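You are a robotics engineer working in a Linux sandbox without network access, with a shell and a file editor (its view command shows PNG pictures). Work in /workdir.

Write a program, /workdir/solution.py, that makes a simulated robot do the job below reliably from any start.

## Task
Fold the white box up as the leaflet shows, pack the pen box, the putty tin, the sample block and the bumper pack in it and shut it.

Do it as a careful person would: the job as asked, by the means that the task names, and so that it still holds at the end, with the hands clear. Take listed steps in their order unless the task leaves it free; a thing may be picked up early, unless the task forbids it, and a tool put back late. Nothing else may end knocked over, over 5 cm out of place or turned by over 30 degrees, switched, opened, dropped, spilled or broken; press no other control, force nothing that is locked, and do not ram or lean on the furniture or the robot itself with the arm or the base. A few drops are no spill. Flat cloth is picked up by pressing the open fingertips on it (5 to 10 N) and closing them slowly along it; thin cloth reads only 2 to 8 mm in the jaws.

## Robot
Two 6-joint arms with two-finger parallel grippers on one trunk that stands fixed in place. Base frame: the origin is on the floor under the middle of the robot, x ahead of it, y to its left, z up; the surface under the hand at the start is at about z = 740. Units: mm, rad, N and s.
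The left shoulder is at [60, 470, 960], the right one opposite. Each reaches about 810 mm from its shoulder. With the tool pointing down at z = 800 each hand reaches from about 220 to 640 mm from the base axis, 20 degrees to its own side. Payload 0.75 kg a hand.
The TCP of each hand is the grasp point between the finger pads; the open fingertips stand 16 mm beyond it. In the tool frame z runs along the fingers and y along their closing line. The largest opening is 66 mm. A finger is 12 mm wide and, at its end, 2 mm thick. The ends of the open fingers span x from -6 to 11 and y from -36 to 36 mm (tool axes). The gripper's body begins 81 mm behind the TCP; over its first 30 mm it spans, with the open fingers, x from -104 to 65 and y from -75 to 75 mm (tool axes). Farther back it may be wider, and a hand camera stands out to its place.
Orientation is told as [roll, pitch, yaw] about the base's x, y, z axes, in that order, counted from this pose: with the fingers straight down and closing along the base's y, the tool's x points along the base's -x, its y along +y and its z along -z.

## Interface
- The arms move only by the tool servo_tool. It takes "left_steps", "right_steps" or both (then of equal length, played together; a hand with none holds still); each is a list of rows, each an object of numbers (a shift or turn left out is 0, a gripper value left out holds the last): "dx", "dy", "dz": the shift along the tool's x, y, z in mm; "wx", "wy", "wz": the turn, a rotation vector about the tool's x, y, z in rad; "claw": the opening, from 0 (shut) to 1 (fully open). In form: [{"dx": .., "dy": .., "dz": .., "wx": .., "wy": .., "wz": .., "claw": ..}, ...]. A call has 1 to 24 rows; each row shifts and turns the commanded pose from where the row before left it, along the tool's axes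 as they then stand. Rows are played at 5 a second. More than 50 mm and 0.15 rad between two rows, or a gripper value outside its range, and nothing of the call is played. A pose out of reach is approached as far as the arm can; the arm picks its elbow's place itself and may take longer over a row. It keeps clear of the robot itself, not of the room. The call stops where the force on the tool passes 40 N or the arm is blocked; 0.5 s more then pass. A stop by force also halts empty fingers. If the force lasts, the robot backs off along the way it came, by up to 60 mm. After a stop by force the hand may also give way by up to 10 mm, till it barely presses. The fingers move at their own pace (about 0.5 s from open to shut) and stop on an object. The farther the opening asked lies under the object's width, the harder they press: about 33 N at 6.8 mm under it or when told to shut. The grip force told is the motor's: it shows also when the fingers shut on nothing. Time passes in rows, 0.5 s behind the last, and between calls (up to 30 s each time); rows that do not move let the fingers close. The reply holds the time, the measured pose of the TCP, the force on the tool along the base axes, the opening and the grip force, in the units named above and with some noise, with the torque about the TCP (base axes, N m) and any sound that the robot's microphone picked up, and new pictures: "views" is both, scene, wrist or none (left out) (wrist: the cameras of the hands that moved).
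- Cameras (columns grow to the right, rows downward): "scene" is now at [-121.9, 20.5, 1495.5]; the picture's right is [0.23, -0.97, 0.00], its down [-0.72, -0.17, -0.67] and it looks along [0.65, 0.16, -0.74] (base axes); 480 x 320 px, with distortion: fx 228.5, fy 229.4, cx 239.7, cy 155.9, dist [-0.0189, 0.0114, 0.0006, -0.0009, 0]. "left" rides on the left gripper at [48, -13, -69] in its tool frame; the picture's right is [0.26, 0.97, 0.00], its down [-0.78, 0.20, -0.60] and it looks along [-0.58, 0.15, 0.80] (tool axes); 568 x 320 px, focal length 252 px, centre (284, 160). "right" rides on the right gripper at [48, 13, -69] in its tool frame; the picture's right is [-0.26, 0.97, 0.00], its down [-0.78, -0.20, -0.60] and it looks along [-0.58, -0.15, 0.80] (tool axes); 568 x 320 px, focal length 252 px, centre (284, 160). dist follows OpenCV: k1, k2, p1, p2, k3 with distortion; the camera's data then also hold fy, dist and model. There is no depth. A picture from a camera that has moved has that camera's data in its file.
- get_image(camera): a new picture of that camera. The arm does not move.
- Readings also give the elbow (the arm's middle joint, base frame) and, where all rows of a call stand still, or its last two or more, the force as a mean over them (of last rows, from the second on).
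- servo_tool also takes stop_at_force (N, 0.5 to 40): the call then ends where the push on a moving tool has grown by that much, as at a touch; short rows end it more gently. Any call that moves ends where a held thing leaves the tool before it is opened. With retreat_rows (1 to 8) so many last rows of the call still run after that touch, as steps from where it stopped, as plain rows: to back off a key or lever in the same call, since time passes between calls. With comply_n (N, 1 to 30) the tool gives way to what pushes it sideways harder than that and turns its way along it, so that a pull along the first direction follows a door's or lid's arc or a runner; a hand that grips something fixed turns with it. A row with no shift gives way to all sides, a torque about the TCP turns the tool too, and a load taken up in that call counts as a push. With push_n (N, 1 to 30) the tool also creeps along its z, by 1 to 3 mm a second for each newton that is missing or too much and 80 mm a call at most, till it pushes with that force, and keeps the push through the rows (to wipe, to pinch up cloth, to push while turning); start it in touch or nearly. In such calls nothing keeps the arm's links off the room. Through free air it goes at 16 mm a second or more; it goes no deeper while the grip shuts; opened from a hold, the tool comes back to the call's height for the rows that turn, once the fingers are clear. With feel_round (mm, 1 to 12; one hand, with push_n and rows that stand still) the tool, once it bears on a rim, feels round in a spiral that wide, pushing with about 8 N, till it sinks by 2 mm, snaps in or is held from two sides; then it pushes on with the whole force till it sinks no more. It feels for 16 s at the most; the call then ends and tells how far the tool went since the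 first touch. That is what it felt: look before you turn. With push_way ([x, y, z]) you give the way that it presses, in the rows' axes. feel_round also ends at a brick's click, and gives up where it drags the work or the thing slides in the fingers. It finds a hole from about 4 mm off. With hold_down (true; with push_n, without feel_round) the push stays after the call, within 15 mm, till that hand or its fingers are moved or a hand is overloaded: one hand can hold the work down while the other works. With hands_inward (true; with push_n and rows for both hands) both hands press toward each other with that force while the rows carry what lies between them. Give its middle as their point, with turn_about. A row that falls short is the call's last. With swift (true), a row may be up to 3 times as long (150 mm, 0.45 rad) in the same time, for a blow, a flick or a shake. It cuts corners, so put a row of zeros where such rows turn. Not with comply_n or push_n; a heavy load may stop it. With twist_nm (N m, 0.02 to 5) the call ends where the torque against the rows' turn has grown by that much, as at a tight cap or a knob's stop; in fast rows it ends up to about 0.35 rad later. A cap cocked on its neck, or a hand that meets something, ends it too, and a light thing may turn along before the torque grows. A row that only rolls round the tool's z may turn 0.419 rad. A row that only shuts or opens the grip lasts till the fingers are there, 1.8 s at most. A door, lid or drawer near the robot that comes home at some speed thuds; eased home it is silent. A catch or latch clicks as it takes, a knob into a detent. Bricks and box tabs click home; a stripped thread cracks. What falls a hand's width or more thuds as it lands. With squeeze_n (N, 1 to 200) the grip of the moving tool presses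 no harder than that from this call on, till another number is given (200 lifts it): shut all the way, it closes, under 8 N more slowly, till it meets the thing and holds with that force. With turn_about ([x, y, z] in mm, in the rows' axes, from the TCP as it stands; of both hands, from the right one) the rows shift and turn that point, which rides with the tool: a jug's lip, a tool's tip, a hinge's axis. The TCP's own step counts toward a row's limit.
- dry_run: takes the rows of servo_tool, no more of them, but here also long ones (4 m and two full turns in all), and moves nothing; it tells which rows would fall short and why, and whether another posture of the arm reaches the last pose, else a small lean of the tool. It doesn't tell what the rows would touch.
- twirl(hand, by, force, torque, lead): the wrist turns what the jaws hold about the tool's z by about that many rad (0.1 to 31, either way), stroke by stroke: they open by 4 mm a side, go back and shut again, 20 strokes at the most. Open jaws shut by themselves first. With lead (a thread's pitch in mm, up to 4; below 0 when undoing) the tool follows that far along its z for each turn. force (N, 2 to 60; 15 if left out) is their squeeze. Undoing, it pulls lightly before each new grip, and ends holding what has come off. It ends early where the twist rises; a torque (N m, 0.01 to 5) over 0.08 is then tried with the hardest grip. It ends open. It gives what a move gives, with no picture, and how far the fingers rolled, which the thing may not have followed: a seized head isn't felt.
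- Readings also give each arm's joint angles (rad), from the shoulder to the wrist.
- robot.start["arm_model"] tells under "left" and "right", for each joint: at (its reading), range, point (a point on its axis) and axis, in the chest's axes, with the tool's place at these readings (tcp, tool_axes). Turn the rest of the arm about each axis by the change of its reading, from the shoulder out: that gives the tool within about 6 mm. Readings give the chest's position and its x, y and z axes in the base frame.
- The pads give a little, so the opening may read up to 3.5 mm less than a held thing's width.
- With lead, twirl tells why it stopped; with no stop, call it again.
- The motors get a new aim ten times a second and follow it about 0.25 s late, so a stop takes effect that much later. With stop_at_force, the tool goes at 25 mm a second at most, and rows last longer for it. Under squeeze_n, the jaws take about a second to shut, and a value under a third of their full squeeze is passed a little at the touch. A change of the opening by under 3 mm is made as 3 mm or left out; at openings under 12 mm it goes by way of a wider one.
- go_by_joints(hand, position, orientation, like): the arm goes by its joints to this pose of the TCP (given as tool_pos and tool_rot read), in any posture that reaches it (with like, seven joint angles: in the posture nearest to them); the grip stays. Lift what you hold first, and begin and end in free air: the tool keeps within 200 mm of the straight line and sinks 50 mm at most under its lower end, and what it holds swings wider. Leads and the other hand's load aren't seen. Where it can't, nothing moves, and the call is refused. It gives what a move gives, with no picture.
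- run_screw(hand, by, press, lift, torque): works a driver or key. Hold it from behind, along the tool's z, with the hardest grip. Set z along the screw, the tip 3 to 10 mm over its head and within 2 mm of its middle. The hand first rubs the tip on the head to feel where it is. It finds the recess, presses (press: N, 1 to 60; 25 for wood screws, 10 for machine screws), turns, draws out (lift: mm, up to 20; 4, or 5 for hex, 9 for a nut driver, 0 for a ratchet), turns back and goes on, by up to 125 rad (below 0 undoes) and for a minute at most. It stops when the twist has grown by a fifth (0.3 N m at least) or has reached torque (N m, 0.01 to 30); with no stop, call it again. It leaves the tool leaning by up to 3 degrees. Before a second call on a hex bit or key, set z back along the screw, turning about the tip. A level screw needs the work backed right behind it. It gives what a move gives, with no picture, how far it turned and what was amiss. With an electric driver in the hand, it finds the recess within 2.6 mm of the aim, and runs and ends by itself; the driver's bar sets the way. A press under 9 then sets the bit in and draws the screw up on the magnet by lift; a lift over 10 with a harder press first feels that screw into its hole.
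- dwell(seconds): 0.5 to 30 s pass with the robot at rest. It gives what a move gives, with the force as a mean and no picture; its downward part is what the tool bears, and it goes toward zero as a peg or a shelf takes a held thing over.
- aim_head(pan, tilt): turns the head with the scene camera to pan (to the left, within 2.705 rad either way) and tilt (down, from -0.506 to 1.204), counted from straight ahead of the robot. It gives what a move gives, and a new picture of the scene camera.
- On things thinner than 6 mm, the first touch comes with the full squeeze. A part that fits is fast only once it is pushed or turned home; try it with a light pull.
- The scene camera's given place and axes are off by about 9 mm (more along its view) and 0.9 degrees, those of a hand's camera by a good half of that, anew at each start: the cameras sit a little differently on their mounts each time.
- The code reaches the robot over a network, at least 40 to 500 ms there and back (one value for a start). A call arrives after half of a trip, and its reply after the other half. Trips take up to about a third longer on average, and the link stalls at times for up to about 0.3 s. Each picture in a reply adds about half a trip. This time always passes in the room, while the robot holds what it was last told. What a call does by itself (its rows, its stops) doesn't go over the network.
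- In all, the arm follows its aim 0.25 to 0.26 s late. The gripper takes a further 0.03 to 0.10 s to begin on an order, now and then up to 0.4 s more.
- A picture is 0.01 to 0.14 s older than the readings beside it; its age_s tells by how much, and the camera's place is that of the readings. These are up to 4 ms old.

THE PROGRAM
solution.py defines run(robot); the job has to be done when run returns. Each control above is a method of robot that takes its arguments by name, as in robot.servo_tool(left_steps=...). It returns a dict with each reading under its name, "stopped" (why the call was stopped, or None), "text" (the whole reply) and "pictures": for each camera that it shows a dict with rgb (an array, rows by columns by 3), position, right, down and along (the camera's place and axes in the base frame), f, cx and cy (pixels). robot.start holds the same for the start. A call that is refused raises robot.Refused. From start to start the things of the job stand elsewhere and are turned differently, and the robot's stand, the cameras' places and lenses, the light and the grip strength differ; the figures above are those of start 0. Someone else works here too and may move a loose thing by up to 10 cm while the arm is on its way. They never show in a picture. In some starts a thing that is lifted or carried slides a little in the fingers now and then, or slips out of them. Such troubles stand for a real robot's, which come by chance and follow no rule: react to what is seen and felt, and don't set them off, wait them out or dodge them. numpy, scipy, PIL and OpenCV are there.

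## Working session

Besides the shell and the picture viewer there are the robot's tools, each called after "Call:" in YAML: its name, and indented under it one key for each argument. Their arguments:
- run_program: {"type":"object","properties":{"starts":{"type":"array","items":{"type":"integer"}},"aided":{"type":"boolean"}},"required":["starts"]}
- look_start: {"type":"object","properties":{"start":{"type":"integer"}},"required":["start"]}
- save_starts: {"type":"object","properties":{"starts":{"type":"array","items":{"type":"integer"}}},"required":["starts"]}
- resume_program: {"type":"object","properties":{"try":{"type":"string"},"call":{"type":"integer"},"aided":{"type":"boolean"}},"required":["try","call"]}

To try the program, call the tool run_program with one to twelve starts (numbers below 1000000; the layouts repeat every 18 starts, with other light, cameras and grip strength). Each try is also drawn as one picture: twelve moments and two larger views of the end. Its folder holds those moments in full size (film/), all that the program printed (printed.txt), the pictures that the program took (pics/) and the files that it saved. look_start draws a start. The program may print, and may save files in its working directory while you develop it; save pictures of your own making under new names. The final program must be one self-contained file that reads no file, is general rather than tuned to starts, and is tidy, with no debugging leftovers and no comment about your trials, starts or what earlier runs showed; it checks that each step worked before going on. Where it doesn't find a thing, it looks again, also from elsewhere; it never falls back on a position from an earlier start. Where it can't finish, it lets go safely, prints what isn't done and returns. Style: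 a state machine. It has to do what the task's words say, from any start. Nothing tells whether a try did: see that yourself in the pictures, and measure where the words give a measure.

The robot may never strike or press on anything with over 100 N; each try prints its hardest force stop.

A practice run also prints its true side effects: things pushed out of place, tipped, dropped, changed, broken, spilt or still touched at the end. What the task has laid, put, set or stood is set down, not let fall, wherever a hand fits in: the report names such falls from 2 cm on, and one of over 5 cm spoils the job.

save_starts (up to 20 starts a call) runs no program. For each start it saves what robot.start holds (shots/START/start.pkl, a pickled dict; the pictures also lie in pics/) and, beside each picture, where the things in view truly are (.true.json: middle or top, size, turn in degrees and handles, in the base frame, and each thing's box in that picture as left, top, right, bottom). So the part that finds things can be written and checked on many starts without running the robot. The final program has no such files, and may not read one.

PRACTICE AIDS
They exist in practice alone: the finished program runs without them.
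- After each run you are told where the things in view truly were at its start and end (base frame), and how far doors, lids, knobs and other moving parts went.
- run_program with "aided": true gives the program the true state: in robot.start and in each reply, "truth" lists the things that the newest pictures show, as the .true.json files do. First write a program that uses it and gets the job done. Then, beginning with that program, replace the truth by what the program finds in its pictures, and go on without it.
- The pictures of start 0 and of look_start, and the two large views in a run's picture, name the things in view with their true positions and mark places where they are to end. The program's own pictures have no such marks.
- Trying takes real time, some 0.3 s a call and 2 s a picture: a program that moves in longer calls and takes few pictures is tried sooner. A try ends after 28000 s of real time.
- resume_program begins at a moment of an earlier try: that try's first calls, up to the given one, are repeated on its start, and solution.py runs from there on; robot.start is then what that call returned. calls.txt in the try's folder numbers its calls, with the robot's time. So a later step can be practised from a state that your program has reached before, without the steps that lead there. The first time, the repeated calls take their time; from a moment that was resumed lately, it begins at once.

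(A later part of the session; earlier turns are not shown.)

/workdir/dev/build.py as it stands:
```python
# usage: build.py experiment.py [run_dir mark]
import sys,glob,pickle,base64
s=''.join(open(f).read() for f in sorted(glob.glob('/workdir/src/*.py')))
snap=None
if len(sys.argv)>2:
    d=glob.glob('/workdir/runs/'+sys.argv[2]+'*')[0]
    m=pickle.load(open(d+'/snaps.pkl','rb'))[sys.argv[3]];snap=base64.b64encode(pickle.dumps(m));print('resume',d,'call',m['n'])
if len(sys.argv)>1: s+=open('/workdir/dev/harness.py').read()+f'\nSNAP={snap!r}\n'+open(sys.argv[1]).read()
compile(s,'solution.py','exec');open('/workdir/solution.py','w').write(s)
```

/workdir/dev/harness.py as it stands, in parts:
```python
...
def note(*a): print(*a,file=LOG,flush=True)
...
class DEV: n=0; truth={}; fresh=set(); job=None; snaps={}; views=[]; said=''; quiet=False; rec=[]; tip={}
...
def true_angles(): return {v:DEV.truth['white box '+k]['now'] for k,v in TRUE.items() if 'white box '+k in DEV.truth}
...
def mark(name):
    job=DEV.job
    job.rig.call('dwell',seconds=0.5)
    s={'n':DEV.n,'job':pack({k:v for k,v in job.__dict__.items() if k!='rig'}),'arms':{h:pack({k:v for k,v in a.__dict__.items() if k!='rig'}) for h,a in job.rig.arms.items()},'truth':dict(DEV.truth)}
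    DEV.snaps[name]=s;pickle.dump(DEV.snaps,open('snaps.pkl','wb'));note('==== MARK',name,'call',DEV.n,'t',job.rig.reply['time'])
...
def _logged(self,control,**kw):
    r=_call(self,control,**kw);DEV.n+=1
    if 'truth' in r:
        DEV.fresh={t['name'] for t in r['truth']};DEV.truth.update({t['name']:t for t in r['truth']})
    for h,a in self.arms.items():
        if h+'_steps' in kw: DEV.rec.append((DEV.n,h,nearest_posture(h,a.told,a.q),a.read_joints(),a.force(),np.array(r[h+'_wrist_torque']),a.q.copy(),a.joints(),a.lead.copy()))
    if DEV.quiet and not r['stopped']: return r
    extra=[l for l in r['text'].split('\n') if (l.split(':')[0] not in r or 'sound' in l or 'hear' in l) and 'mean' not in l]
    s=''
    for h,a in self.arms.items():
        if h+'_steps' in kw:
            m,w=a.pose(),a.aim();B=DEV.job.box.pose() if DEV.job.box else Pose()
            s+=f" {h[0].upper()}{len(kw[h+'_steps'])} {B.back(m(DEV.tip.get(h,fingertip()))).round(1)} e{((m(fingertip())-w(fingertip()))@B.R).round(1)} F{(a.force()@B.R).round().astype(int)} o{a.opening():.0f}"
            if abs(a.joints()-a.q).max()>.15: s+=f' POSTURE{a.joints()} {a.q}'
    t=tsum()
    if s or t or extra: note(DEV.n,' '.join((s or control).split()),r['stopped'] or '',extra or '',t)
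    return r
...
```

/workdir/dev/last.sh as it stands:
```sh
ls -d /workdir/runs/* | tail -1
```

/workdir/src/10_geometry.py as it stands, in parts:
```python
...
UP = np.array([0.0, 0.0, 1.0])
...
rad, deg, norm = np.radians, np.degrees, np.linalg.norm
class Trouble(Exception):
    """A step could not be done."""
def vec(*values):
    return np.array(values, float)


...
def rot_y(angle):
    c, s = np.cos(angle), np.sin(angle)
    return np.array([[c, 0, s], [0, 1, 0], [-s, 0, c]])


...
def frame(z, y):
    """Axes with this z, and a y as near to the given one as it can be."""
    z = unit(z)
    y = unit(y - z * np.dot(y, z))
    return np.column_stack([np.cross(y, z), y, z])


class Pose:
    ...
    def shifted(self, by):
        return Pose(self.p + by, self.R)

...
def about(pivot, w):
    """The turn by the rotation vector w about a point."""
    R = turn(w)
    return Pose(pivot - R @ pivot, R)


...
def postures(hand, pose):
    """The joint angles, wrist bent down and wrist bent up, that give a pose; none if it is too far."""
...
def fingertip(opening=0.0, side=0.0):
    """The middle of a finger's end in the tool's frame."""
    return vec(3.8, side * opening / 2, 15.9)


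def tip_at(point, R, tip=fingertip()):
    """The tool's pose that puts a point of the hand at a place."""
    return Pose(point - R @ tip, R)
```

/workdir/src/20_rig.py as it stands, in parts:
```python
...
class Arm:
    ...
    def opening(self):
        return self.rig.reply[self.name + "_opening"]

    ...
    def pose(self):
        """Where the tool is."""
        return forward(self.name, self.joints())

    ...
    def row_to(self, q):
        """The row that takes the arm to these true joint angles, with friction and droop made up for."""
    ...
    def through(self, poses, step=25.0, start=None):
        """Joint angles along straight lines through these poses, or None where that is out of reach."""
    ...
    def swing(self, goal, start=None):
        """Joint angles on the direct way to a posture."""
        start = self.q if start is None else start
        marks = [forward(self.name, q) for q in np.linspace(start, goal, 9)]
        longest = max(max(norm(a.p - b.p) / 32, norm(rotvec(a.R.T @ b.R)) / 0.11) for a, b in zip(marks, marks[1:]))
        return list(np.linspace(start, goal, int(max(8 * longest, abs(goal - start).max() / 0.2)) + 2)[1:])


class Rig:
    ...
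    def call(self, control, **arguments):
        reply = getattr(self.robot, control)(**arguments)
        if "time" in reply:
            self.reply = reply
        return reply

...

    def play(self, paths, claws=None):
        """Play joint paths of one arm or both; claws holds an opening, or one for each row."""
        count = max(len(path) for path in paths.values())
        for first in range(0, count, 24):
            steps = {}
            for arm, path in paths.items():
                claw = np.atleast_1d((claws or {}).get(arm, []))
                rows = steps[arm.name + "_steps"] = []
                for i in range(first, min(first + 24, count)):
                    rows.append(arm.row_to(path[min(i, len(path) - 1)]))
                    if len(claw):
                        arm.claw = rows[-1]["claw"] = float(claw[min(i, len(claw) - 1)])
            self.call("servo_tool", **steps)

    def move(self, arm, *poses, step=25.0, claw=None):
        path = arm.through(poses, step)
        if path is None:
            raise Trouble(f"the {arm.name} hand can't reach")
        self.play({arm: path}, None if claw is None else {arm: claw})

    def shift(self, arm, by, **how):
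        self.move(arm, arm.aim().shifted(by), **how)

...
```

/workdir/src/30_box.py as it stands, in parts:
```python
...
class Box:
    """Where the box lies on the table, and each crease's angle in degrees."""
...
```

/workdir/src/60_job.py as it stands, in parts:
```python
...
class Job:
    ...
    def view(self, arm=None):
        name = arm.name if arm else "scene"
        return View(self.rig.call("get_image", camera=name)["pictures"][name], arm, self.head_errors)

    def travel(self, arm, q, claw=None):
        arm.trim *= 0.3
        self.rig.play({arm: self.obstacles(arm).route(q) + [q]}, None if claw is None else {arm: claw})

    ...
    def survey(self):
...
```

```bash
cd /workdir; cat > dev/e.py <<'E'
def press(rig,arm,F):
    arm.push=np.array(F,float);rig.play({arm:[arm.q,arm.q]})
def experiment(job):
    rig,L,R=job.rig,job.left,job.right;B=job.box.pose()
    tip=DEV.tip['right']=fingertip(66,1);Y=-60
    for t,down,inward in ((1.0,2,6),(1.0,8,14),(.35,3,8)):
        note('trial',t)
        Rr=B.R@frame(vec(np.sin(t),0,-np.cos(t)),vec(-1,0,0))
        rig.play({R:R.swing(postures('right',tip_at(B([-148,Y,25]),Rr,tip))[0])})
        rig.move(R,tip_at(B([-146,Y,-1]),Rr,tip),step=8)
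        press(rig,R,-down*UP)
        for k in (.3,.6,1):
            R.push=B.R@vec(inward*k,0,-down);rig.move(R,tip_at(B([-141,Y,-1]),Rr,tip),step=2)
        job.view(R)
        R.push=B.R@vec(inward*.6,0,2);rig.move(R,tip_at(B([-140,Y,6]),Rr,tip),step=3)
        job.view(R);job.view()
        if true_angles()['side-']>3: break
        R.push=np.zeros(3);rig.shift(R,20*UP)
    else: return
    for a in (15,25,35,45,55,70,85,100):
        c,s=np.cos(rad(a)),np.sin(rad(a))
        R.push=B.R@(5*vec(c,0,-s)+2*vec(s,0,c))
        rig.move(R,tip_at(B([-91.5-49.5*c,Y,49.5*s]),Rr,tip),step=5);job.view()
        if true_angles()['side-']<a/2-5: break
    job.view(R);R.push=np.zeros(3)
    rig.shift(R,B.R@[-25,0,15]);job.view()
    rig.call('dwell',seconds=10);job.view()
E
python3 dev/build.py dev/e.py 013 held
```

```text
resume /workdir/runs/013_start7 call 54
```

Call:
resume_program:
  try: "013_start7"
  call: 54
  aided: true

```text
start 7: the program ran to its end; ended at 148 s after 23 calls; force stops 0; side effects: kit box is still touched; picture: runs/014_start7/film.png
truly, at the start (base frame, mm): white box middle [451.0, 83.0, 741.0], turned 4.0 degrees; pen box middle [373.0, 570.0, 750.0], turned -3.0 degrees; white box inside top [451.0, 85.0, 743.0], turned 4.0 degrees; putty tin middle [581.0, 472.0, 750.0], turned 105.0 degrees; sample block middle [383.0, -263.0, 749.0], turned 127.0 degrees; bumper pack middle [561.0, -231.0, 750.0], turned -160.0 degrees; white box left front ear middle [344.0, -47.0, 741.0], turned to -0.0 degrees (shut 90.0, open 0.0); white box left lid wing middle [329.0, 316.0, 741.0], turned to 0.0 degrees (shut 90.0, open 0.0); white box lid middle [435.0, 320.0, 741.0], turned to 0.0 degrees (shut 90.0, open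 0.0); white box left back ear middle [327.0, 195.0, 741.0], turned to 0.0 degrees (shut 90.0, open 0.0); white box left side middle [335.0, 75.0, 741.0], turned to 0.0 degrees (shut 90.0, open 0.0); white box back wall middle [443.0, 204.0, 741.0], turned to -0.0 degrees (shut 90.0, open 0.0); white box lid flap middle [428.0, 431.0, 741.0], turned to 0.0 degrees (shut 90.0, open 0.0); white box wall top middle [461.0, -66.0, 741.0], turned to -0.0 degrees (shut 90.0, open 0.0); white box front wall middle [459.0, -38.0, 741.0], turned to -0.0 degrees (shut 90.0, open 0.0); white box inner wall middle [463.0, -93.0, 741.0], turned to 0.0 degrees (shut 90.0, open 0.0)
truly, at the end (base frame, mm): white box middle [451.0, 83.0, 741.0], turned 4.0 degrees; pen box middle [373.0, 570.0, 750.0], turned -3.0 degrees; white box inside top [451.0, 85.0, 743.0], turned 4.0 degrees; putty tin middle [581.0, 472.0, 750.0], turned 105.0 degrees; sample block middle [383.0, -263.0, 749.0], turned 127.0 degrees; bumper pack middle [561.0, -231.0, 750.0], turned -160.0 degrees; white box back wall middle [442.0, 204.0, 741.0], turned to 0.0 degrees (shut 90.0, open 0.0); white box left front ear middle [343.0, -47.0, 742.0], turned to -0.0 degrees (shut 90.0, open 0.0); white box right back ear middle [558.0, 211.0, 741.0], turned to 0.0 degrees (shut 90.0, open 0.0); white box left side middle [335.0, 75.0, 742.0], turned to 0.0 degrees (shut 90.0, open 0.0); white box right side middle [567.0, 91.0, 741.0], turned to 0.0 degrees (shut 90.0, open 0.0); white box front wall middle [459.0, -38.0, 742.0], turned to -0.0 degrees (shut 90.0, open 0.0); white box wall top middle [461.0, -66.0, 742.0], turned to -0.0 degrees (shut 90.0, open 0.0); white box left back ear middle [327.0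, 196.0, 741.0], turned to 0.0 degrees (shut 90.0, open 0.0); white box inner wall middle [463.0, -93.0, 742.0], turned to -0.0 degrees (shut 90.0, open 0.0); white box lid middle [434.0, 320.0, 742.0], turned to -0.0 degrees (shut 90.0, open 0.0)
truly, parts that move: white box left front ear turns from 90 (shut) to 0 (open) degrees: -0 at the start, -0 to -0 on the way, -0 at the end; white box left lid wing turns from 90 (shut) to 0 (open) degrees: 0 at the start, 0 to 0 on the way, 0 at the end; white box lid turns from 90 (shut) to 0 (open) degrees: 0 at the start, 0 to 0 on the way, -0 at the end; white box left back ear turns from 90 (shut) to 0 (open) degrees: 0 at the start, 0 to 0 on the way, 0 at the end; white box left side turns from 90 (shut) to 0 (open) degrees: 0 at the start, 0 to 0 on the way, 0 at the end; white box back wall turns from 90 (shut) to 0 (open) degrees: -0 at the start, -0 to -0 on the way, 0 at the end; white box lid flap turns from 90 (shut) to 0 (open) degrees: 0 at the start, 0 to 0 on the way, 0 at the end; white box wall top turns from 90 (shut) to 0 (open) degrees: -0 at the start, -0 to -0 on the way, -0 at the end
```

```bash
cd /workdir; cat $(dev/last.sh)/log.txt
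```

```text
trial 1.0
55 R24 [ -84.3 -150.4 69.5] e[-0.8 0.9 -1.4] F[-2 -5 1] o66   [451 83 741 y4 t0] 
56 R4 [-150.1 -61. 25.9] e[-2.1 -0.9 0.9] F[-1 -4 2] o66   
57 R4 [-146.1 -59.1 11.7] e[-0.2 0.7 12.8] F[-1 -4 2] o66   
58 R2 [-145.9 -58.8 11.9] e[-0. 0.9 13. ] F[-1 -3 2] o66   
59 R3 [-132.4 -61.4 12.7] e[ 8.4 -1.9 13.8] F[-2 -3 2] o66   
60 R1 [-123.6 -65.1 15.4] e[16.9 -5.8 16.6] F[-1 -4 2] o66   
61 R1 [-112.3 -71.9 16.4] e[ 28.1 -12.9 17.7] F[-1 -4 1] o66   
63 R3 [-123.1 -64.1 25.8] e[16.2 -4.6 20.2] F[ 1 3 -3] o66   
66 R1 [-141. -53.5 42.9] e[-1.3 6.4 17.2] F[ 1 5 -4] o66   
trial 1.0
67 R1 [-146.9 -55.5 41. ] e[ 0.9 4.2 16.2] F[ 1 3 -3] o66   
68 R4 [-144.2 -54.9 15.8] e[ 1.5 4.9 17. ] F[-1 -4 1] o66   
69 R2 [-144.8 -55.9 12.2] e[ 1. 3.9 13.3] F[-1 -4 3] o66   
70 R3 [-121.3 -64.8 15. ] e[19.3 -5.9 16.3] F[-2 -4 3] o66   
71 R1 [-101.3 -78.2 15.1] e[ 39.2 -19.9 16.3] F[ 0 -2 0] o66   
72 R1 [-77.1 -95.4 18.4] e[ 62.9 -37.7 20. ] F[-1 -1 -1] o66   
74 R3 [-97.3 -73.1 37.9] e[ 41.2 -15. 32.8] F[ 1 5 -3] o66   
UP)
                       ~~~~~~~~~^^^^^^^^^
  File "solution.py", line 292, in shift
    self.move(arm, arm.aim().shifted(by), **how)
    ~~~~~~~~~^^^^^^^^^^^^^^^^^^^^^^^^^^^^^^^^^^^
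  File "solution.py", line 289, in move
    self.play({arm: path}, None if claw is None else {arm: claw})
    ~~~~~~~~~^^^^^^^^^^^^^^^^^^^^^^^^^^^^^^^^^^^^^^^^^^^^^^^^^^^^
  File "solution.py", line 283, in play
    self.call("servo_tool", **steps)
    ~~~~~~~~~^^^^^^^^^^^^^^^^^^^^^^^
  File "solution.py", line 826, in _logged
    r=_call(self,control,**kw);DEV.n+=1
  File "solution.py", line 259, in call
    reply = getattr(self.robot, control)(**arguments)
    return self._answer()
           ~~~~~~~~~~~~^^
Refused: row 1 steps farther than a row can; nothing moved
```

```bash
cd /workdir; cat > dev/e.py <<'E'
def press(rig,arm,F):
    arm.push=np.array(F,float);rig.play({arm:[arm.q,arm.q]})
def experiment(job):
    rig,L,R=job.rig,job.left,job.right;B=job.box.pose()
    tip=DEV.tip['right']=fingertip(66,1)
    for t,down,inward in ((1.0,2,6),(1.0,8,14),(.35,3,8)):
        note('trial',t)
        Rr=B.R@frame(vec(0,np.sin(t),-np.cos(t)),vec(0,-1,0))
        job.travel(R,postures('right',tip_at(B([0,-205,25]),Rr,tip))[0])
        rig.move(R,tip_at(B([0,-204,-1]),Rr,tip),step=8)
        press(rig,R,-down*UP)
        for y in (-198,-190,-182,-174,-166):
            rig.move(R,tip_at(B([0,y,-1]),Rr,tip),step=4)
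        job.view(R);job.view()
        rig.move(R,tip_at(B([0,-166,8]),Rr,tip),step=4);press(rig,R,0*UP)
        job.view(R);job.view()
        if true_angles()['inner']+true_angles()['front']>3: break
        rig.shift(R,20*UP)
    else: return
    for y,z in ((-166,20),(-155,30),(-145,35),(-130,40),(-115,40),(-100,40),(-90,40),(-80,40),(-100,40),(-120,40),(-140,40),(-160,30),(-200,20)):
        rig.move(R,tip_at(B([0,y,z]),Rr,tip),step=8);job.view()
    job.view(R)
    rig.call('dwell',seconds=10);job.view()
E
python3 dev/build.py dev/e.py 013 held
```

```text
resume /workdir/runs/013_start7 call 54
```

Call:
resume_program:
  try: "013_start7"
  call: 54
  aided: true

```text
start 7: the program ran to its end; ended at 188 s after 48 calls; force stops 0; side effects: kit box is still touched; kit box inner is still touched; picture: runs/015_start7/film.png
truly, at the start (base frame, mm): white box middle [451.0, 83.0, 741.0], turned 4.0 degrees; pen box middle [373.0, 570.0, 750.0], turned -3.0 degrees; white box inside top [451.0, 85.0, 743.0], turned 4.0 degrees; putty tin middle [581.0, 472.0, 750.0], turned 105.0 degrees; sample block middle [383.0, -263.0, 749.0], turned 127.0 degrees; bumper pack middle [561.0, -231.0, 750.0], turned -160.0 degrees; white box left front ear middle [344.0, -47.0, 741.0], turned to -0.0 degrees (shut 90.0, open 0.0); white box left lid wing middle [329.0, 316.0, 741.0], turned to 0.0 degrees (shut 90.0, open 0.0); white box lid middle [435.0, 320.0, 741.0], turned to 0.0 degrees (shut 90.0, open 0.0); white box left back ear middle [327.0, 195.0, 741.0], turned to 0.0 degrees (shut 90.0, open 0.0); white box left side middle [335.0, 75.0, 741.0], turned to 0.0 degrees (shut 90.0, open 0.0); white box back wall middle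 [443.0, 204.0, 741.0], turned to -0.0 degrees (shut 90.0, open 0.0); white box lid flap middle [428.0, 431.0, 741.0], turned to 0.0 degrees (shut 90.0, open 0.0); white box wall top middle [461.0, -66.0, 741.0], turned to -0.0 degrees (shut 90.0, open 0.0); white box front wall middle [459.0, -38.0, 741.0], turned to -0.0 degrees (shut 90.0, open 0.0); white box inner wall middle [463.0, -93.0, 741.0], turned to 0.0 degrees (shut 90.0, open 0.0)
truly, at the end (base frame, mm): white box middle [452.0, 89.0, 741.0], turned 5.0 degrees; pen box middle [373.0, 570.0, 750.0], turned -3.0 degrees; white box inside top [452.0, 91.0, 743.0], turned 5.0 degrees; putty tin middle [581.0, 472.0, 750.0], turned 105.0 degrees; sample block middle [383.0, -263.0, 749.0], turned 127.0 degrees; bumper pack middle [561.0, -231.0, 750.0], turned -160.0 degrees; white box inner wall middle [466.0, -85.0, 758.0], turned to 6.5 degrees (shut 90.0, open 0.0); white box wall top middle [464.0, -59.0, 748.0], turned to 7.2 degrees (shut 90.0, open 0.0); white box back wall middle [442.0, 210.0, 741.0], turned to 0.0 degrees (shut 90.0, open 0.0); white box front wall middle [462.0, -32.0, 745.0], turned to 7.1 degrees (shut 90.0, open 0.0); white box right back ear middle [558.0, 219.0, 742.0], turned to 0.1 degrees (shut 90.0, open 0.0); white box right side middle [568.0, 99.0, 742.0], turned to 0.0 degrees (shut 90.0, open 0.0); white box right front ear middle [577.0, -24.0, 742.0], turned to 0.0 degrees (shut 90.0, open 0.0); white box left front ear middle [346.0, -42.0, 742.0], turned to 0.0 degrees (shut 90.0, open 0.0); white box left back ear middle [327.0, 200.0, 742.0], turned to 0.0 degrees (shut 90.0, open 0.0); white box left side middle [336.0, 80.0, 742.0], turned to 0.0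 degrees (shut 90.0, open 0.0)
truly, parts that move: white box left front ear turns from 90 (shut) to 0 (open) degrees: -0 at the start, -0 to -0 on the way, 0 at the end; white box left lid wing turns from 90 (shut) to 0 (open) degrees: 0 at the start, 0 to 0 on the way, 0 at the end; white box lid turns from 90 (shut) to 0 (open) degrees: 0 at the start, 0 to 0 on the way, -0 at the end; white box left back ear turns from 90 (shut) to 0 (open) degrees: 0 at the start, 0 to 0 on the way, 0 at the end; white box left side turns from 90 (shut) to 0 (open) degrees: 0 at the start, 0 to 0 on the way, 0 at the end; white box back wall turns from 90 (shut) to 0 (open) degrees: -0 at the start, -0 to -0 on the way, 0 at the end; white box lid flap turns from 90 (shut) to 0 (open) degrees: 0 at the start, 0 to 0 on the way, 0 at the end; white box wall top turns from 90 (shut) to 0 (open) degrees: -0 at the start, -0.3 to 8.1 on the way, 7.2 at the end
```

```bash
cd /workdir; cat $(dev/last.sh)/log.txt
```

```text
trial 1.0
55 R24 [ -2.4 -277.7 115.8] e[-0. 0.3 -1.6] F[-3 -2 1] o66   [451 83 741 y4 t0] 
56 R10 [ 0.1 -204.4 25.1] e[-0.1 0.5 0.2] F[-3 -2 2] o66   
57 R4 [ -0.5 -203.9 -0.4] e[-0.5 0.2 0.5] F[-3 -1 2] o66   
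58 R2 [ -0.1 -203.6 -0.1] e[-0.1 0.4 0.9] F[1 0 4] o65   
59 R2 [ 2.4 -202.7 -0. ] e[ 2.6 -4.7 1. ] F[-5 -3 5] o66   
60 R3 [ 7.1 -198. -0.1] e[ 7.5 -7.9 0.8] F[-3 -4 6] o66   
61 R2 [ 11.8 -196.6 0.3] e[ 12.2 -14.5 1.2] F[ -4 -10 7] o66   
62 R3 [ 17.1 -196.1 -0.4] e[ 17.8 -21.9 0.5] F[ -3 -11 9] o66   [451 84 741 y4 t0] 
63 R3 [ 22.7 -195.4 0.2] e[ 23.7 -29.2 1. ] F[ -4 -13 7] o66   
64 get_image   [451 85 741 y4 t0] 
66 R3 [ 16.8 -195.3 -0.6] e[ 17.9 -28.7 -9. ] F[ 5 -7 -3] o66   
67 R2 [ 17.1 -194.5 1.6] e[ 18.2 -27.9 -6.8] F[ -1 -12 -2] o66   [451 86 741 y4 t0] 
70 R1 [ 17.9 -189.7 24.8] e[ 18.7 -23.5 -3.4] F[ 3 -6 -2] o66   [451 86 741 y4 t0] front=6 rim=8 inner=8
trial 1.0
71 R6 [ 0.2 -206.4 26. ] e[ 0.2 -1.3 0.9] F[0 1 0] o66   [451 86 741 y4 t0] 
72 R4 [ 0.9 -204.1 0.5] e[ 0.8 -0.1 1.5] F[-3 -1 3] o66   
73 R2 [ 1.2 -204.8 -1. ] e[ 1.3 -0.6 -0.1] F[-1 0 10] o64   
74 R2 [ 0.8 -204. -0.7] e[ 1.1 -5.8 0.1] F[-12 -9 16] o65   
75 R3 [ 5.7 -201.4 -1. ] e[ 6.1 -11.2 -0.2] F[ -9 -10 17] o65   
76 R2 [ 10.3 -197.4 -0.2] e[ 10.7 -15.1 0.7] F[ -7 -11 16] o65   
77 R3 [ 16.9 -194. -0.7] e[ 17.5 -19.7 0.1] F[-2 -8 12] o65   
78 R3 [ 24.6 -194. -0.9] e[ 25.4 -27.6 -0.2] F[ -4 -14 14] o65   [451 87 741 y4 t0] 
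81 R3 [ 16.8 -193.3 -0.7] e[ 17.8 -26.5 -9.2] F[ 4 -7 2] o66   
82 R2 [ 15. -193. 1.1] e[ 15.7 -26.4 -7.3] F[ 0 -13 -2] o66   
85 R1 [ 16.9 -188.4 26. ] e[ 17.6 -22.3 -2.1] F[ 6 -7 -3] o66   [451 87 741 y4 t0] front=7 rim=8 inner=7
trial 0.35
86 R24 [ 1.6 -126. 84.7] e[ 0.1 0.1 -0.7] F[-4 -1 2] o66   [451 88 741 y4 t0] 
87 R24 [ -44.1 -179.3 35.2] e[-0.7 0.2 -0.7] F[-4 -2 0] o66   [451 87 741 y4 t0] 
88 R12 [ 1.3 -204.2 25.5] e[1.1 0.8 0.5] F[-3 -1 1] o66   
89 R4 [ 1.9 -204. 0.3] e[1.6 0. 1.2] F[-4 -2 0] o66   
90 R2 [ 2.1 -203.7 -0.7] e[1.8 0.3 0.3] F[3 0 6] o66   
91 R2 [ 2. -203.7 -1.5] e[ 2.2 -5.6 -0.7] F[-7 -6 7] o66   
92 R3 [ 4.5 -199.2 -1.2] e[ 4.8 -9.1 -0.6] F[-3 -5 4] o66   
93 R2 [ 5. -192.6 -1.4] e[ 5.3 -10.5 -0.8] F[-6 -7 6] o66   
94 R3 [ 5.7 -192.5 -0.6] e[ 6.6 -18.2 -0.3] F[-11 -14 11] o66   [451 88 741 y4 t0] 
95 R2 [ 7.3 -191.5 -1.2] e[ 8.3 -25.2 -1.1] F[-13 -18 12] o66   
96 get_image   [451 89 741 y4 t0] 
98 R3 [ 8.5 -191.5 -0.4] e[ 9.4 -25.1 -9.6] F[-3 -9 -2] o66   [452 89 741 y4 t0] 
99 R2 [ 8.1 -191.6 -0.5] e[ 9. -25.3 -9.6] F[ -3 -12 -1] o66   [452 89 741 y5 t0] 
102 R1 [ 9.2 -188. 22.5] e[ 10.2 -21.7 -6.3] F[-2 -8 -2] o66   [452 89 741 y5 t0] front=7 rim=7 inner=6
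```

```bash
cd /workdir; python3 - <<'E'
s=open('src/20_rig.py').read()
a=s.index("    def play(self"); b=s.index("    def shift(self")
s=s[:a]+'''    def play(self, paths, claws=None, pushes=None):
        """Play joint paths of one arm or both. An opening or a push is one value to go to, or one for each row."""
        tracks = {}
        for arm, path in paths.items():
            claw, push = (claws or {}).get(arm), (pushes or {}).get(arm)
            push = arm.push if push is None else np.array(push, float)
            if push.ndim == 1:
                rows = max(len(path), int(norm((push - arm.push) * (1, 1, 0.4)) / 2.5) + 1)
                push = np.linspace(arm.push, push, rows + 1)[1:]
            tracks[arm] = (path, push, [None] if claw is None else np.atleast_1d(claw))
        count = max(len(track) for three in tracks.values() for track in three)
        for first in range(0, count, 24):
            steps = {arm.name + "_steps": [] for arm in tracks}
            for arm, i in itertools.product(tracks, range(first, min(first + 24, count))):
                q, arm.push, claw = (track[min(i, len(track) - 1)] for track in tracks[arm])
                row = arm.row_to(q)
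                if claw is not None:
                    arm.claw = row["claw"] = float(claw)
                steps[arm.name + "_steps"].append(row)
            self.call("servo_tool", **steps)

    def move(self, arm, *poses, step=25.0, claw=None, push=None):
        path = arm.through(poses, step)
        if path is None:
            raise Trouble(f"the {arm.name} hand can't reach")
        self.play({arm: path or [arm.q]}, {arm: claw}, {arm: push})

'''+s[b:]
open('src/20_rig.py','w').write(s)
E
cat > dev/e.py <<'E'
def experiment(job):
    rig,L,R=job.rig,job.left,job.right;B=job.box.pose()
    tip=DEV.tip['right']=fingertip(66,1);Y=-70;t=.35
    Rr=B.R@frame(vec(np.sin(t),.3,-np.cos(t)),vec(-1,0,0))
    job.travel(R,postures('right',tip_at(B([-148,Y,25]),Rr,tip))[0])
    rig.move(R,tip_at(B([-146,Y,0]),Rr,tip),step=8)
    rig.move(R,push=-3*UP)
    rig.move(R,tip_at(B([-141,Y,0]),Rr,tip),step=2,push=B.R@vec(8,0,-2))
    for a in (5,15,25,35,45,55,70,85,100):
        c,s=np.cos(rad(a)),np.sin(rad(a))
        rig.move(R,tip_at(B([-91.5-49.5*c,Y,49.5*s]),Rr,tip),step=5,push=B.R@(7*vec(c,0,-s)+2*vec(s,0,c)));job.view()
        if true_angles()['side-']<a/2-5: break
    job.view(R)
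    rig.shift(R,B.R@[-15,0,15],push=0*UP);job.view()
    rig.call('dwell',seconds=10);job.view()
E
python3 dev/build.py dev/e.py 013 held
```

```text
resume /workdir/runs/013_start7 call 54
```

Call:
resume_program:
  try: "013_start7"
  call: 54
  aided: true

```text
start 7: the program ran to its end; ended at 148 s after 13 calls; force stops 0; side effects: kit box is still touched; picture: runs/016_start7/film.png
truly, at the start (base frame, mm): white box middle [451.0, 83.0, 741.0], turned 4.0 degrees; pen box middle [373.0, 570.0, 750.0], turned -3.0 degrees; white box inside top [451.0, 85.0, 743.0], turned 4.0 degrees; putty tin middle [581.0, 472.0, 750.0], turned 105.0 degrees; sample block middle [383.0, -263.0, 749.0], turned 127.0 degrees; bumper pack middle [561.0, -231.0, 750.0], turned -160.0 degrees; white box left front ear middle [344.0, -47.0, 741.0], turned to -0.0 degrees (shut 90.0, open 0.0); white box left lid wing middle [329.0, 316.0, 741.0], turned to 0.0 degrees (shut 90.0, open 0.0); white box lid middle [435.0, 320.0, 741.0], turned to 0.0 degrees (shut 90.0, open 0.0); white box left back ear middle [327.0, 195.0, 741.0], turned to 0.0 degrees (shut 90.0, open 0.0); white box left side middle [335.0, 75.0, 741.0], turned to 0.0 degrees (shut 90.0, open 0.0); white box back wall middle [443.0, 204.0, 741.0], turned to -0.0 degrees (shut 90.0, open 0.0); white box lid flap middle [428.0, 431.0, 741.0], turned to 0.0 degrees (shut 90.0, open 0.0); white box wall top middle [461.0, -66.0, 741.0], turned to -0.0 degrees (shut 90.0, open 0.0); white box front wall middle [459.0, -38.0, 741.0], turned to -0.0 degrees (shut 90.0, open 0.0); white box inner wall middle [463.0, -93.0, 741.0], turned to 0.0 degrees (shut 90.0, open 0.0)
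truly, at the end (base frame, mm): white box middle [460.0, 84.0, 741.0], turned 9.0 degrees; pen box middle [373.0, 570.0, 750.0], turned -3.0 degrees; white box inside top [459.0, 86.0, 743.0], turned 9.0 degrees; putty tin middle [581.0, 472.0, 750.0], turned 105.0 degrees; sample block middle [383.0, -263.0, 749.0], turned 127.0 degrees; bumper pack middle [561.0, -231.0, 750.0], turned -160.0 degrees; white box back wall middle [441.0, 204.0, 741.0], turned to 0.0 degrees (shut 90.0, open 0.0); white box left front ear middle [364.0, -55.0, 742.0], turned to 0.0 degrees (shut 90.0, open 0.0); white box left side middle [345.0, 66.0, 741.0], turned to 0.0 degrees (shut 90.0, open 0.0); white box right back ear middle [555.0, 221.0, 742.0], turned to 0.0 degrees (shut 90.0, open 0.0); white box right side middle [574.0, 102.0, 742.0], turned to 0.0 degrees (shut 90.0, open 0.0); white box left back ear middle [326.0, 186.0, 742.0], turned to 0.1 degrees (shut 90.0, open 0.0); white box front wall middle [478.0, -36.0, 742.0], turned to 0.1 degrees (shut 90.0, open 0.0); white box lid middle [423.0, 319.0, 742.0], turned to -0.0 degrees (shut 90.0, open 0.0); white box wall top middle [483.0, -63.0, 742.0], turned to 0.0 degrees (shut 90.0, open 0.0); white box inner wall middle [487.0, -90.0, 742.0], turned to -0.0 degrees (shut 90.0, open 0.0)
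truly, parts that move: white box left front ear turns from 90 (shut) to 0 (open) degrees: -0 at the start, -0 to -0 on the way, 0 at the end; white box left lid wing turns from 90 (shut) to 0 (open) degrees: 0 at the start, 0 to 0 on the way, 0 at the end; white box lid turns from 90 (shut) to 0 (open) degrees: 0 at the start, 0 to 0 on the way, -0 at the end; white box left back ear turns from 90 (shut) to 0 (open) degrees: 0 at the start, 0 to 0.1 on the way, 0.1 at the end; white box left side turns from 90 (shut) to 0 (open) degrees: 0 at the start, 0 to 0 on the way, 0 at the end; white box back wall turns from 90 (shut) to 0 (open) degrees: -0 at the start, -0 to -0 on the way, 0 at the end; white box lid flap turns from 90 (shut) to 0 (open) degrees: 0 at the start, 0 to 0 on the way, 0 at the end; white box wall top turns from 90 (shut) to 0 (open) degrees: -0 at the start, -0 to -0 on the way, 0 at the end
```

```bash
cd /workdir; cat $(dev/last.sh)/log.txt
```

```text
55 R24 [-148.4 -68.3 22. ] e[-0.3 1.8 -3. ] F[-2 -4 1] o66   [451 83 741 y4 t0] 
56 R4 [-145.3 -68.4 1.6] e[0.7 1.7 1.5] F[-1 -2 2] o66   
57 R1 [-143.9 -70.2 0.4] e[ 2.1 -0.4 0.4] F[1 3 5] o66   
58 R4 [-123.6 -79.2 2.8] e[ 17.3 -10.1 2.9] F[-8 -2 1] o66   [459 84 741 y9 t0] 
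59 R1 [-109.5 -83.9 9.9] e[ 30.9 -15.6 5.9] F[-1 -1 -3] o66   [460 84 741 y9 t0] 
61 R2 [-107. -85.5 17.2] e[ 32. -17.3 4.7] F[ 0 0 -2] o66   
64 R3 [-156.5 -71.5 23.5] e[-2.1 -1.6 -4.5] F[2 1 0] o66   
```

```bash
cd /workdir; cat > dev/e.py <<'E'
def experiment(job):
    DEV.quiet=True; job.survey(); DEV.quiet=False; mark('cal')
    rig,L,R=job.rig,job.left,job.right;B=job.box.pose()
    p=B([50,0,0]);Rl=B.R@frame(vec(0,-.4,-1),vec(1,0,0))
    job.travel(L,postures('left',tip_at(p+25*UP,Rl))[0])
    rig.move(L,tip_at(p+1*UP,Rl),step=8);rig.move(L,push=-22*UP);mark('held')
    tip=DEV.tip['right']=fingertip(66,1);Y=0;t=.35
    Rr=B.R@frame(vec(np.sin(t),.3,-np.cos(t)),vec(-1,0,0))
    job.travel(R,postures('right',tip_at(B([-148,Y,25]),Rr,tip))[0])
    rig.move(R,tip_at(B([-146,Y,0]),Rr,tip),step=8)
    rig.move(R,push=-3*UP)
    rig.move(R,tip_at(B([-141,Y,-1]),Rr,tip),step=2,push=B.R@vec(7,0,-3))
    for a in (5,15,25,35,45,55,70,85,100):
        c,s=np.cos(rad(a)),np.sin(rad(a))
        rig.move(R,tip_at(B([-91.5-49.5*c,Y,49.5*s]),Rr,tip),step=5,push=B.R@(7*vec(c,0,-s)+2*vec(s,0,c)));job.view()
        if true_angles()['side-']<a/2-5: break
    job.view(R)
    rig.shift(R,B.R@[-15,0,15],push=0*UP);job.view()
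    rig.call('dwell',seconds=10);job.view()
E
python3 dev/build.py dev/e.py
```

```text
(no output)
```

Call:
run_program:
  starts: [3]
  aided: true

```text
start 3: the program ran to its end; ended at 116 s after 44 calls; force stops 0; side effects: none; picture: runs/017_start3/film.png
truly, at the start (base frame, mm): white box middle [463.0, -21.0, 741.0], turned 3.0 degrees; pen box middle [423.0, 545.0, 750.0], turned 126.0 degrees; white box inside top [463.0, -20.0, 743.0], turned 3.0 degrees; putty tin middle [298.0, 387.0, 750.0], turned 30.0 degrees; sample block middle [692.0, -318.0, 749.0], turned 151.0 degrees; bumper pack middle [443.0, -331.0, 750.0], turned -142.0 degrees; white box left front ear middle [354.0, -150.0, 741.0], turned to -0.0 degrees (shut 90.0, open 0.0); white box left side middle [347.0, -28.0, 741.0], turned to 0.0 degrees (shut 90.0, open 0.0); white box front wall middle [470.0, -142.0, 741.0], turned to -0.0 degrees (shut 90.0, open 0.0); white box wall top middle [471.0, -170.0, 741.0], turned to -0.0 degrees (shut 90.0, open 0.0); white box inner wall middle [473.0, -198.0, 741.0], turned to 0.0 degrees (shut 90.0, open 0.0); white box left lid wing middle [343.0, 213.0, 741.0], turned to 0.0 degrees (shut 90.0, open 0.0); white box left back ear middle [340.0, 93.0, 741.0], turned to 0.0 degrees (shut 90.0, open 0.0); white box lid middle [449.0, 216.0, 741.0], turned to 0.0 degrees (shut 90.0, open 0.0); white box back wall middle [456.0, 100.0, 741.0], turned to -0.0 degrees (shut 90.0, open 0.0); white box right front ear middle [586.0, -137.0, 741.0], turned to -0.0 degrees (shut 90.0, open 0.0)
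truly, at the end (base frame, mm): white box middle [463.0, -21.0, 741.0], turned 3.0 degrees; pen box middle [423.0, 545.0, 750.0], turned 126.0 degrees; white box inside top [463.0, -20.0, 743.0], turned 3.0 degrees; putty tin middle [298.0, 387.0, 750.0], turned 30.0 degrees; sample block middle [692.0, -318.0, 749.0], turned 151.0 degrees; bumper pack middle [443.0, -331.0, 750.0], turned -142.0 degrees; white box right side middle [579.0, -15.0, 741.0], turned to 0.0 degrees (shut 90.0, open 0.0); white box back wall middle [456.0, 100.0, 741.0], turned to -0.0 degrees (shut 90.0, open 0.0); white box right back ear middle [572.0, 106.0, 741.0], turned to 0.0 degrees (shut 90.0, open 0.0); white box front wall middle [470.0, -142.0, 741.0], turned to -0.0 degrees (shut 90.0, open 0.0); white box right front ear middle [586.0, -137.0, 741.0], turned to -0.0 degrees (shut 90.0, open 0.0); white box wall top middle [471.0, -170.0, 741.0], turned to -0.0 degrees (shut 90.0, open 0.0); white box left side middle [347.0, -28.0, 741.0], turned to 0.0 degrees (shut 90.0, open 0.0); white box inner wall middle [473.0, -198.0, 741.0], turned to 0.0 degrees (shut 90.0, open 0.0); white box left back ear middle [340.0, 93.0, 741.0], turned to 0.0 degrees (shut 90.0, open 0.0); white box left front ear middle [354.0, -150.0, 741.0], turned to -0.0 degrees (shut 90.0, open 0.0)
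truly, parts that move: white box left front ear turns from 90 (shut) to 0 (open) degrees: -0 at the start, -0 to -0 on the way, -0 at the end; white box left side turns from 90 (shut) to 0 (open) degrees: 0 at the start, 0 to 0 on the way, 0 at the end; white box front wall turns from 90 (shut) to 0 (open) degrees: -0 at the start, -0 to -0 on the way, -0 at the end; white box wall top turns from 90 (shut) to 0 (open) degrees: -0 at the start, -0 to -0 on the way, -0 at the end; white box inner wall turns from 90 (shut) to 0 (open) degrees: 0 at the start, 0 to 0 on the way, 0 at the end; white box left lid wing turns from 90 (shut) to 0 (open) degrees: 0 at the start, 0 to 0 on the way, 0 at the end; white box left back ear turns from 90 (shut) to 0 (open) degrees: 0 at the start, 0 to 0 on the way, 0 at the end; white box lid turns from 90 (shut) to 0 (open) degrees: 0 at the start, 0 to 0 on the way, 0 at the end
```

```bash
cd /workdir; cat $(dev/last.sh)/log.txt
```

```text
calibrated 0.42213509965899476 [457.8 -21.6   0.1]
43 dwell   [463 -21 741 y3 t0] 
==== MARK cal call 43 t 110.8
44 L24 [55.5 3.3 44. ] e[ 5.5 3.3 19. ] F[-1 1 2] o66   
Traceback (most recent call last):
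  File "solution.py", line 862, in run
    try: experiment(job)
         ~~~~~~~~~~^^^^^
  File "solution.py", line 872, in experiment
    rig.move(L,tip_at(p+1*UP,Rl),step=8);rig.move(L,push=-22*UP);mark('held')
    ~~~~~~~~^^^^^^^^^^^^^^^^^^^^^^^^^^^^
  File "solution.py", line 295, in move
    raise Trouble(f"the {arm.name} hand can't reach")
<run_path>.Trouble: the left hand can't reach
```

```bash
cd /workdir; python3 - <<'E'
s=open('src/20_rig.py').read()
s=s.replace("def play(self, paths, claws=None, pushes=None):","def play(self, paths, claws=None, pushes=None, **how):").replace('self.call("servo_tool", **steps)','self.call("servo_tool", **steps, **how)')
s=s.replace("claw=None, push=None):\n        path","claw=None, push=None, **how):\n        path").replace("{arm: claw}, {arm: push})","{arm: claw}, {arm: push}, **how)")
open('src/20_rig.py','w').write(s)
s=open('dev/harness.py').read()
s=s.replace(" o{a.opening():.0f}"," o{a.opening():.1f} g{r[h+'_grasp_force']:.0f}")
open('dev/harness.py','w').write(s)
E
cat > dev/e.py <<'E'
def experiment(job):
    rig,L,R=job.rig,job.left,job.right;B=job.box.pose()
    Y=0;Rr=B.R@rot_y(-.045)@frame(vec(0,.55,-1),vec(-1,0,0))
    P=tip_at(B([-112,Y,0]),Rr)
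    job.travel(R,postures('right',P.shifted(25*UP))[0])
    rig.move(R,P,step=8);rig.move(R,push=-6*UP);job.view(R)
    rig.move(R,push=-20*UP)
    rig.move(R,claw=.7,squeeze_n=9);job.view(R)
    for a in (3,6,10,15,20,30,40,50):
        rig.move(R,about(B([-84,0,1]),B.R@vec(0,rad(a),0))@P,step=8);job.view()
        if true_angles()['side-']<a/2-5: break
    job.view(R)
    rig.move(R,claw=1);job.view();job.view(R)
    rig.move(R,push=0*UP)
    rig.shift(R,B.R@[45,0,45]);job.view()
    rig.call('dwell',seconds=10);job.view()
E
python3 dev/build.py dev/e.py 017 cal
```

```text
resume /workdir/runs/017_start3 call 43
```

Call:
resume_program:
  try: "017_start3"
  call: 43
  aided: true

```text
start 3: the program ran to its end; ended at 154 s after 24 calls; force stops 0; side effects: none; picture: runs/018_start3/film.png
truly, at the start (base frame, mm): white box middle [463.0, -21.0, 741.0], turned 3.0 degrees; pen box middle [423.0, 545.0, 750.0], turned 126.0 degrees; white box inside top [463.0, -20.0, 743.0], turned 3.0 degrees; putty tin middle [298.0, 387.0, 750.0], turned 30.0 degrees; sample block middle [692.0, -318.0, 749.0], turned 151.0 degrees; bumper pack middle [443.0, -331.0, 750.0], turned -142.0 degrees; white box left front ear middle [354.0, -150.0, 741.0], turned to -0.0 degrees (shut 90.0, open 0.0); white box left side middle [347.0, -28.0, 741.0], turned to 0.0 degrees (shut 90.0, open 0.0); white box front wall middle [470.0, -142.0, 741.0], turned to -0.0 degrees (shut 90.0, open 0.0); white box wall top middle [471.0, -170.0, 741.0], turned to -0.0 degrees (shut 90.0, open 0.0); white box inner wall middle [473.0, -198.0, 741.0], turned to 0.0 degrees (shut 90.0, open 0.0); white box left lid wing middle [343.0, 213.0, 741.0], turned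 to 0.0 degrees (shut 90.0, open 0.0); white box left back ear middle [340.0, 93.0, 741.0], turned to 0.0 degrees (shut 90.0, open 0.0); white box lid middle [449.0, 216.0, 741.0], turned to 0.0 degrees (shut 90.0, open 0.0); white box back wall middle [456.0, 100.0, 741.0], turned to -0.0 degrees (shut 90.0, open 0.0); white box right front ear middle [586.0, -137.0, 741.0], turned to -0.0 degrees (shut 90.0, open 0.0)
truly, at the end (base frame, mm): white box middle [464.0, -19.0, 742.0], turned 3.0 degrees; pen box middle [423.0, 545.0, 750.0], turned 126.0 degrees; white box inside top [463.0, -17.0, 743.0], turned 3.0 degrees; putty tin middle [298.0, 387.0, 750.0], turned 30.0 degrees; bumper pack middle [443.0, -331.0, 750.0], turned -142.0 degrees; white box left side middle [348.0, -25.0, 742.0], turned to 0.1 degrees (shut 90.0, open 0.0); white box left front ear middle [355.0, -147.0, 742.0], turned to 0.0 degrees (shut 90.0, open 0.0); white box front wall middle [470.0, -140.0, 742.0], turned to 0.0 degrees (shut 90.0, open 0.0); white box left back ear middle [341.0, 95.0, 742.0], turned to 0.0 degrees (shut 90.0, open 0.0); white box back wall middle [457.0, 102.0, 741.0], turned to -0.0 degrees (shut 90.0, open 0.0); white box wall top middle [472.0, -168.0, 742.0], turned to -0.0 degrees (shut 90.0, open 0.0); white box right side middle [580.0, -12.0, 742.0], turned to 0.0 degrees (shut 90.0, open 0.0); white box inner wall middle [473.0, -195.0, 742.0], turned to -0.0 degrees (shut 90.0, open 0.0); white box right front ear middle [586.0, -135.0, 742.0], turned to 0.0 degrees (shut 90.0, open 0.0); white box right back ear middle [573.0, 108.0, 742.0], turned to 0.0 degrees (shut 90.0, open 0.0); white box left lid wing middle [344.0, 216.0, 742.0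], turned to 0.0 degrees (shut 90.0, open 0.0)
truly, parts that move: white box left front ear turns from 90 (shut) to 0 (open) degrees: -0 at the start, -0 to -0 on the way, 0 at the end; white box left side turns from 90 (shut) to 0 (open) degrees: 0 at the start, 0 to 11 on the way, 0.1 at the end; white box front wall turns from 90 (shut) to 0 (open) degrees: -0 at the start, -0 to -0 on the way, 0 at the end; white box wall top turns from 90 (shut) to 0 (open) degrees: -0 at the start, -0 to -0 on the way, -0 at the end; white box inner wall turns from 90 (shut) to 0 (open) degrees: 0 at the start, 0 to 0 on the way, -0 at the end; white box left lid wing turns from 90 (shut) to 0 (open) degrees: 0 at the start, 0 to 0 on the way, 0 at the end; white box left back ear turns from 90 (shut) to 0 (open) degrees: 0 at the start, 0 to 0 on the way, 0 at the end; white box lid turns from 90 (shut) to 0 (open) degrees: 0 at the start, 0 to 0 on the way, 0 at the end
```

```bash
cd /workdir; cat $(dev/last.sh)/log.txt
```

```text
44 R21 [-111.8 0.7 25.1] e[0.2 0.7 0.1] F[-2 -3 2] o66.0 g0   [463 -21 741 y3 t0] 
45 R4 [-112.2 0.9 2.8] e[-0.2 0.9 2.8] F[-4 -7 9] o66.0 g0   
46 R1 [-112.1 1.6 2.7] e[-0.1 1.6 2.7] F[ 0 -2 12] o66.0 g0   
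48 R3 [-112.7 1. 2.1] e[-0.7 1. 2.1] F[ 4 4 20] o65.8 g0   [463 -22 741 y3 t0] 
49 R1 [-114.9 1. 2.2] e[-2.9 1. 2.2] F[-1 -1 25] o57.4 g7   [459 -22 741 y3 t0] 
51 R2 [-114.9 0.7 3.4] e[-2.9 0.7 2. ] F[-6 -5 21] o57.1 g8   [459 -22 741 y3 t0] s-=3
52 get_image   [459 -22 741 y3 t0] s-=4
53 R2 [-114. 1.6 5.7] e[-2. 1.6 2.8] F[-6 -5 22] o57.0 g8   [459 -22 741 y3 t0] s-=7
55 R3 [-114.1 1.4 7.6] e[-2.3 1.4 2.7] F[-7 -5 21] o56.8 g7   [459 -22 741 y3 t0] s-=11
57 R3 [-109.7 1.5 9.1] e[1.6 1.5 1.9] F[-3 -2 19] o48.7 g0   [459 -22 741 y3 t0] 
60 R1 [-113. 2.9 10.8] e[-1.7 2.9 3.6] F[-6 -6 25] o63.4 g0   [462 -19 741 y3 t0] 
63 R4 [-111.4 3.2 11.4] e[-0.1 3.2 4.1] F[ 0 2 -1] o65.8 g0   [464 -19 741 y3 t0] 
64 R3 [-66.4 -0.6 52.6] e[-0.1 -0.6 0.3] F[-4 -5 1] o65.8 g0   [464 -19 742 y3 t0] 
```

```bash
cd /workdir; cat > dev/e.py <<'E'
def truebox(job,ref):
    b=DEV.truth['white box'];return Box(*(job.box.place+vec(b['centre'][0]-ref['centre'][0],b['centre'][1]-ref['centre'][1],rad(b['yaw']-ref['yaw']))))
def experiment(job):
    rig,L,R=job.rig,job.left,job.right;ref=DEV.truth['white box']
    for sq,A in ((9,20),(15,20),(15,35),(15,50)):
        note('trial',sq,A);B=truebox(job,ref).pose()
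        Y=0;Rr=B.R@rot_y(-.045)@frame(vec(0,.55,-1),vec(-1,0,0))
        P=tip_at(B([-112,Y,2]),Rr)
        DEV.quiet=True
        job.travel(R,postures('right',P.shifted(25*UP))[0],claw=1)
        rig.move(R,P,step=8);rig.move(R,push=-20*UP)
        DEV.quiet=False
        rig.move(R,claw=.7,squeeze_n=sq)
        rig.move(R,*[about(B([-86,0,1]),B.R@vec(0,rad(a),0))@P for a in np.arange(5,A+1,5)],step=25);job.view();job.view(R)
        rig.move(R,claw=1,push=0*UP);job.view()
        rig.shift(R,B.R@[45,0,45]);job.view()
        if true_angles()['side-']>3: break
    rig.call('dwell',seconds=10);job.view()
E
python3 dev/build.py dev/e.py 017 cal
```

```text
resume /workdir/runs/017_start3 call 43
```

Call:
resume_program:
  try: "017_start3"
  call: 43
  aided: true

```text
start 3: the program ran to its end; ended at 162 s after 24 calls; force stops 0; side effects: none; picture: runs/019_start3/film.png
truly, at the start (base frame, mm): white box middle [463.0, -21.0, 741.0], turned 3.0 degrees; pen box middle [423.0, 545.0, 750.0], turned 126.0 degrees; white box inside top [463.0, -20.0, 743.0], turned 3.0 degrees; putty tin middle [298.0, 387.0, 750.0], turned 30.0 degrees; sample block middle [692.0, -318.0, 749.0], turned 151.0 degrees; bumper pack middle [443.0, -331.0, 750.0], turned -142.0 degrees; white box left front ear middle [354.0, -150.0, 741.0], turned to -0.0 degrees (shut 90.0, open 0.0); white box left side middle [347.0, -28.0, 741.0], turned to 0.0 degrees (shut 90.0, open 0.0); white box front wall middle [470.0, -142.0, 741.0], turned to -0.0 degrees (shut 90.0, open 0.0); white box wall top middle [471.0, -170.0, 741.0], turned to -0.0 degrees (shut 90.0, open 0.0); white box inner wall middle [473.0, -198.0, 741.0], turned to 0.0 degrees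 (shut 90.0, open 0.0); white box left lid wing middle [343.0, 213.0, 741.0], turned to 0.0 degrees (shut 90.0, open 0.0); white box left back ear middle [340.0, 93.0, 741.0], turned to 0.0 degrees (shut 90.0, open 0.0); white box lid middle [449.0, 216.0, 741.0], turned to 0.0 degrees (shut 90.0, open 0.0); white box back wall middle [456.0, 100.0, 741.0], turned to -0.0 degrees (shut 90.0, open 0.0); white box right front ear middle [586.0, -137.0, 741.0], turned to -0.0 degrees (shut 90.0, open 0.0)
truly, at the end (base frame, mm): white box middle [466.0, -17.0, 742.0], turned 4.0 degrees; pen box middle [423.0, 545.0, 750.0], turned 126.0 degrees; white box inside top [466.0, -16.0, 743.0], turned 4.0 degrees; putty tin middle [298.0, 387.0, 750.0], turned 30.0 degrees; bumper pack middle [443.0, -331.0, 750.0], turned -142.0 degrees; white box left side middle [350.0, -25.0, 744.0], turned to 5.0 degrees (shut 90.0, open 0.0); white box left front ear middle [358.0, -147.0, 744.0], turned to 0.0 degrees (shut 90.0, open 0.0); white box front wall middle [474.0, -139.0, 742.0], turned to 0.1 degrees (shut 90.0, open 0.0); white box left back ear middle [343.0, 96.0, 744.0], turned to 0.1 degrees (shut 90.0, open 0.0); white box back wall middle [459.0, 104.0, 741.0], turned to -0.0 degrees (shut 90.0, open 0.0); white box wall top middle [475.0, -166.0, 742.0], turned to -0.0 degrees (shut 90.0, open 0.0); white box right side middle [582.0, -10.0, 742.0], turned to 0.0 degrees (shut 90.0, open 0.0); white box inner wall middle [477.0, -194.0, 742.0], turned to -0.0 degrees (shut 90.0, open 0.0); white box right front ear middle [590.0, -132.0, 742.0], turned to 0.0 degrees (shut 90.0, open 0.0); white box right back ear middle [574.0, 110.0, 742.0], turned to 0.1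 degrees (shut 90.0, open 0.0); white box left lid wing middle [345.0, 216.0, 742.0], turned to 0.0 degrees (shut 90.0, open 0.0)
truly, parts that move: white box left front ear turns from 90 (shut) to 0 (open) degrees: -0 at the start, -0 to -0 on the way, 0 at the end; white box left side turns from 90 (shut) to 0 (open) degrees: 0 at the start, 0 to 21 on the way, 5 at the end; white box front wall turns from 90 (shut) to 0 (open) degrees: -0 at the start, -0 to 0.1 on the way, 0.1 at the end; white box wall top turns from 90 (shut) to 0 (open) degrees: -0 at the start, -0 to -0 on the way, -0 at the end; white box inner wall turns from 90 (shut) to 0 (open) degrees: 0 at the start, 0 to 0 on the way, -0 at the end; white box left lid wing turns from 90 (shut) to 0 (open) degrees: 0 at the start, 0 to 0 on the way, 0 at the end; white box left back ear turns from 90 (shut) to 0 (open) degrees: 0 at the start, 0 to 0.1 on the way, 0.1 at the end; white box lid turns from 90 (shut) to 0 (open) degrees: 0 at the start, 0 to 0 on the way, 0 at the end
```

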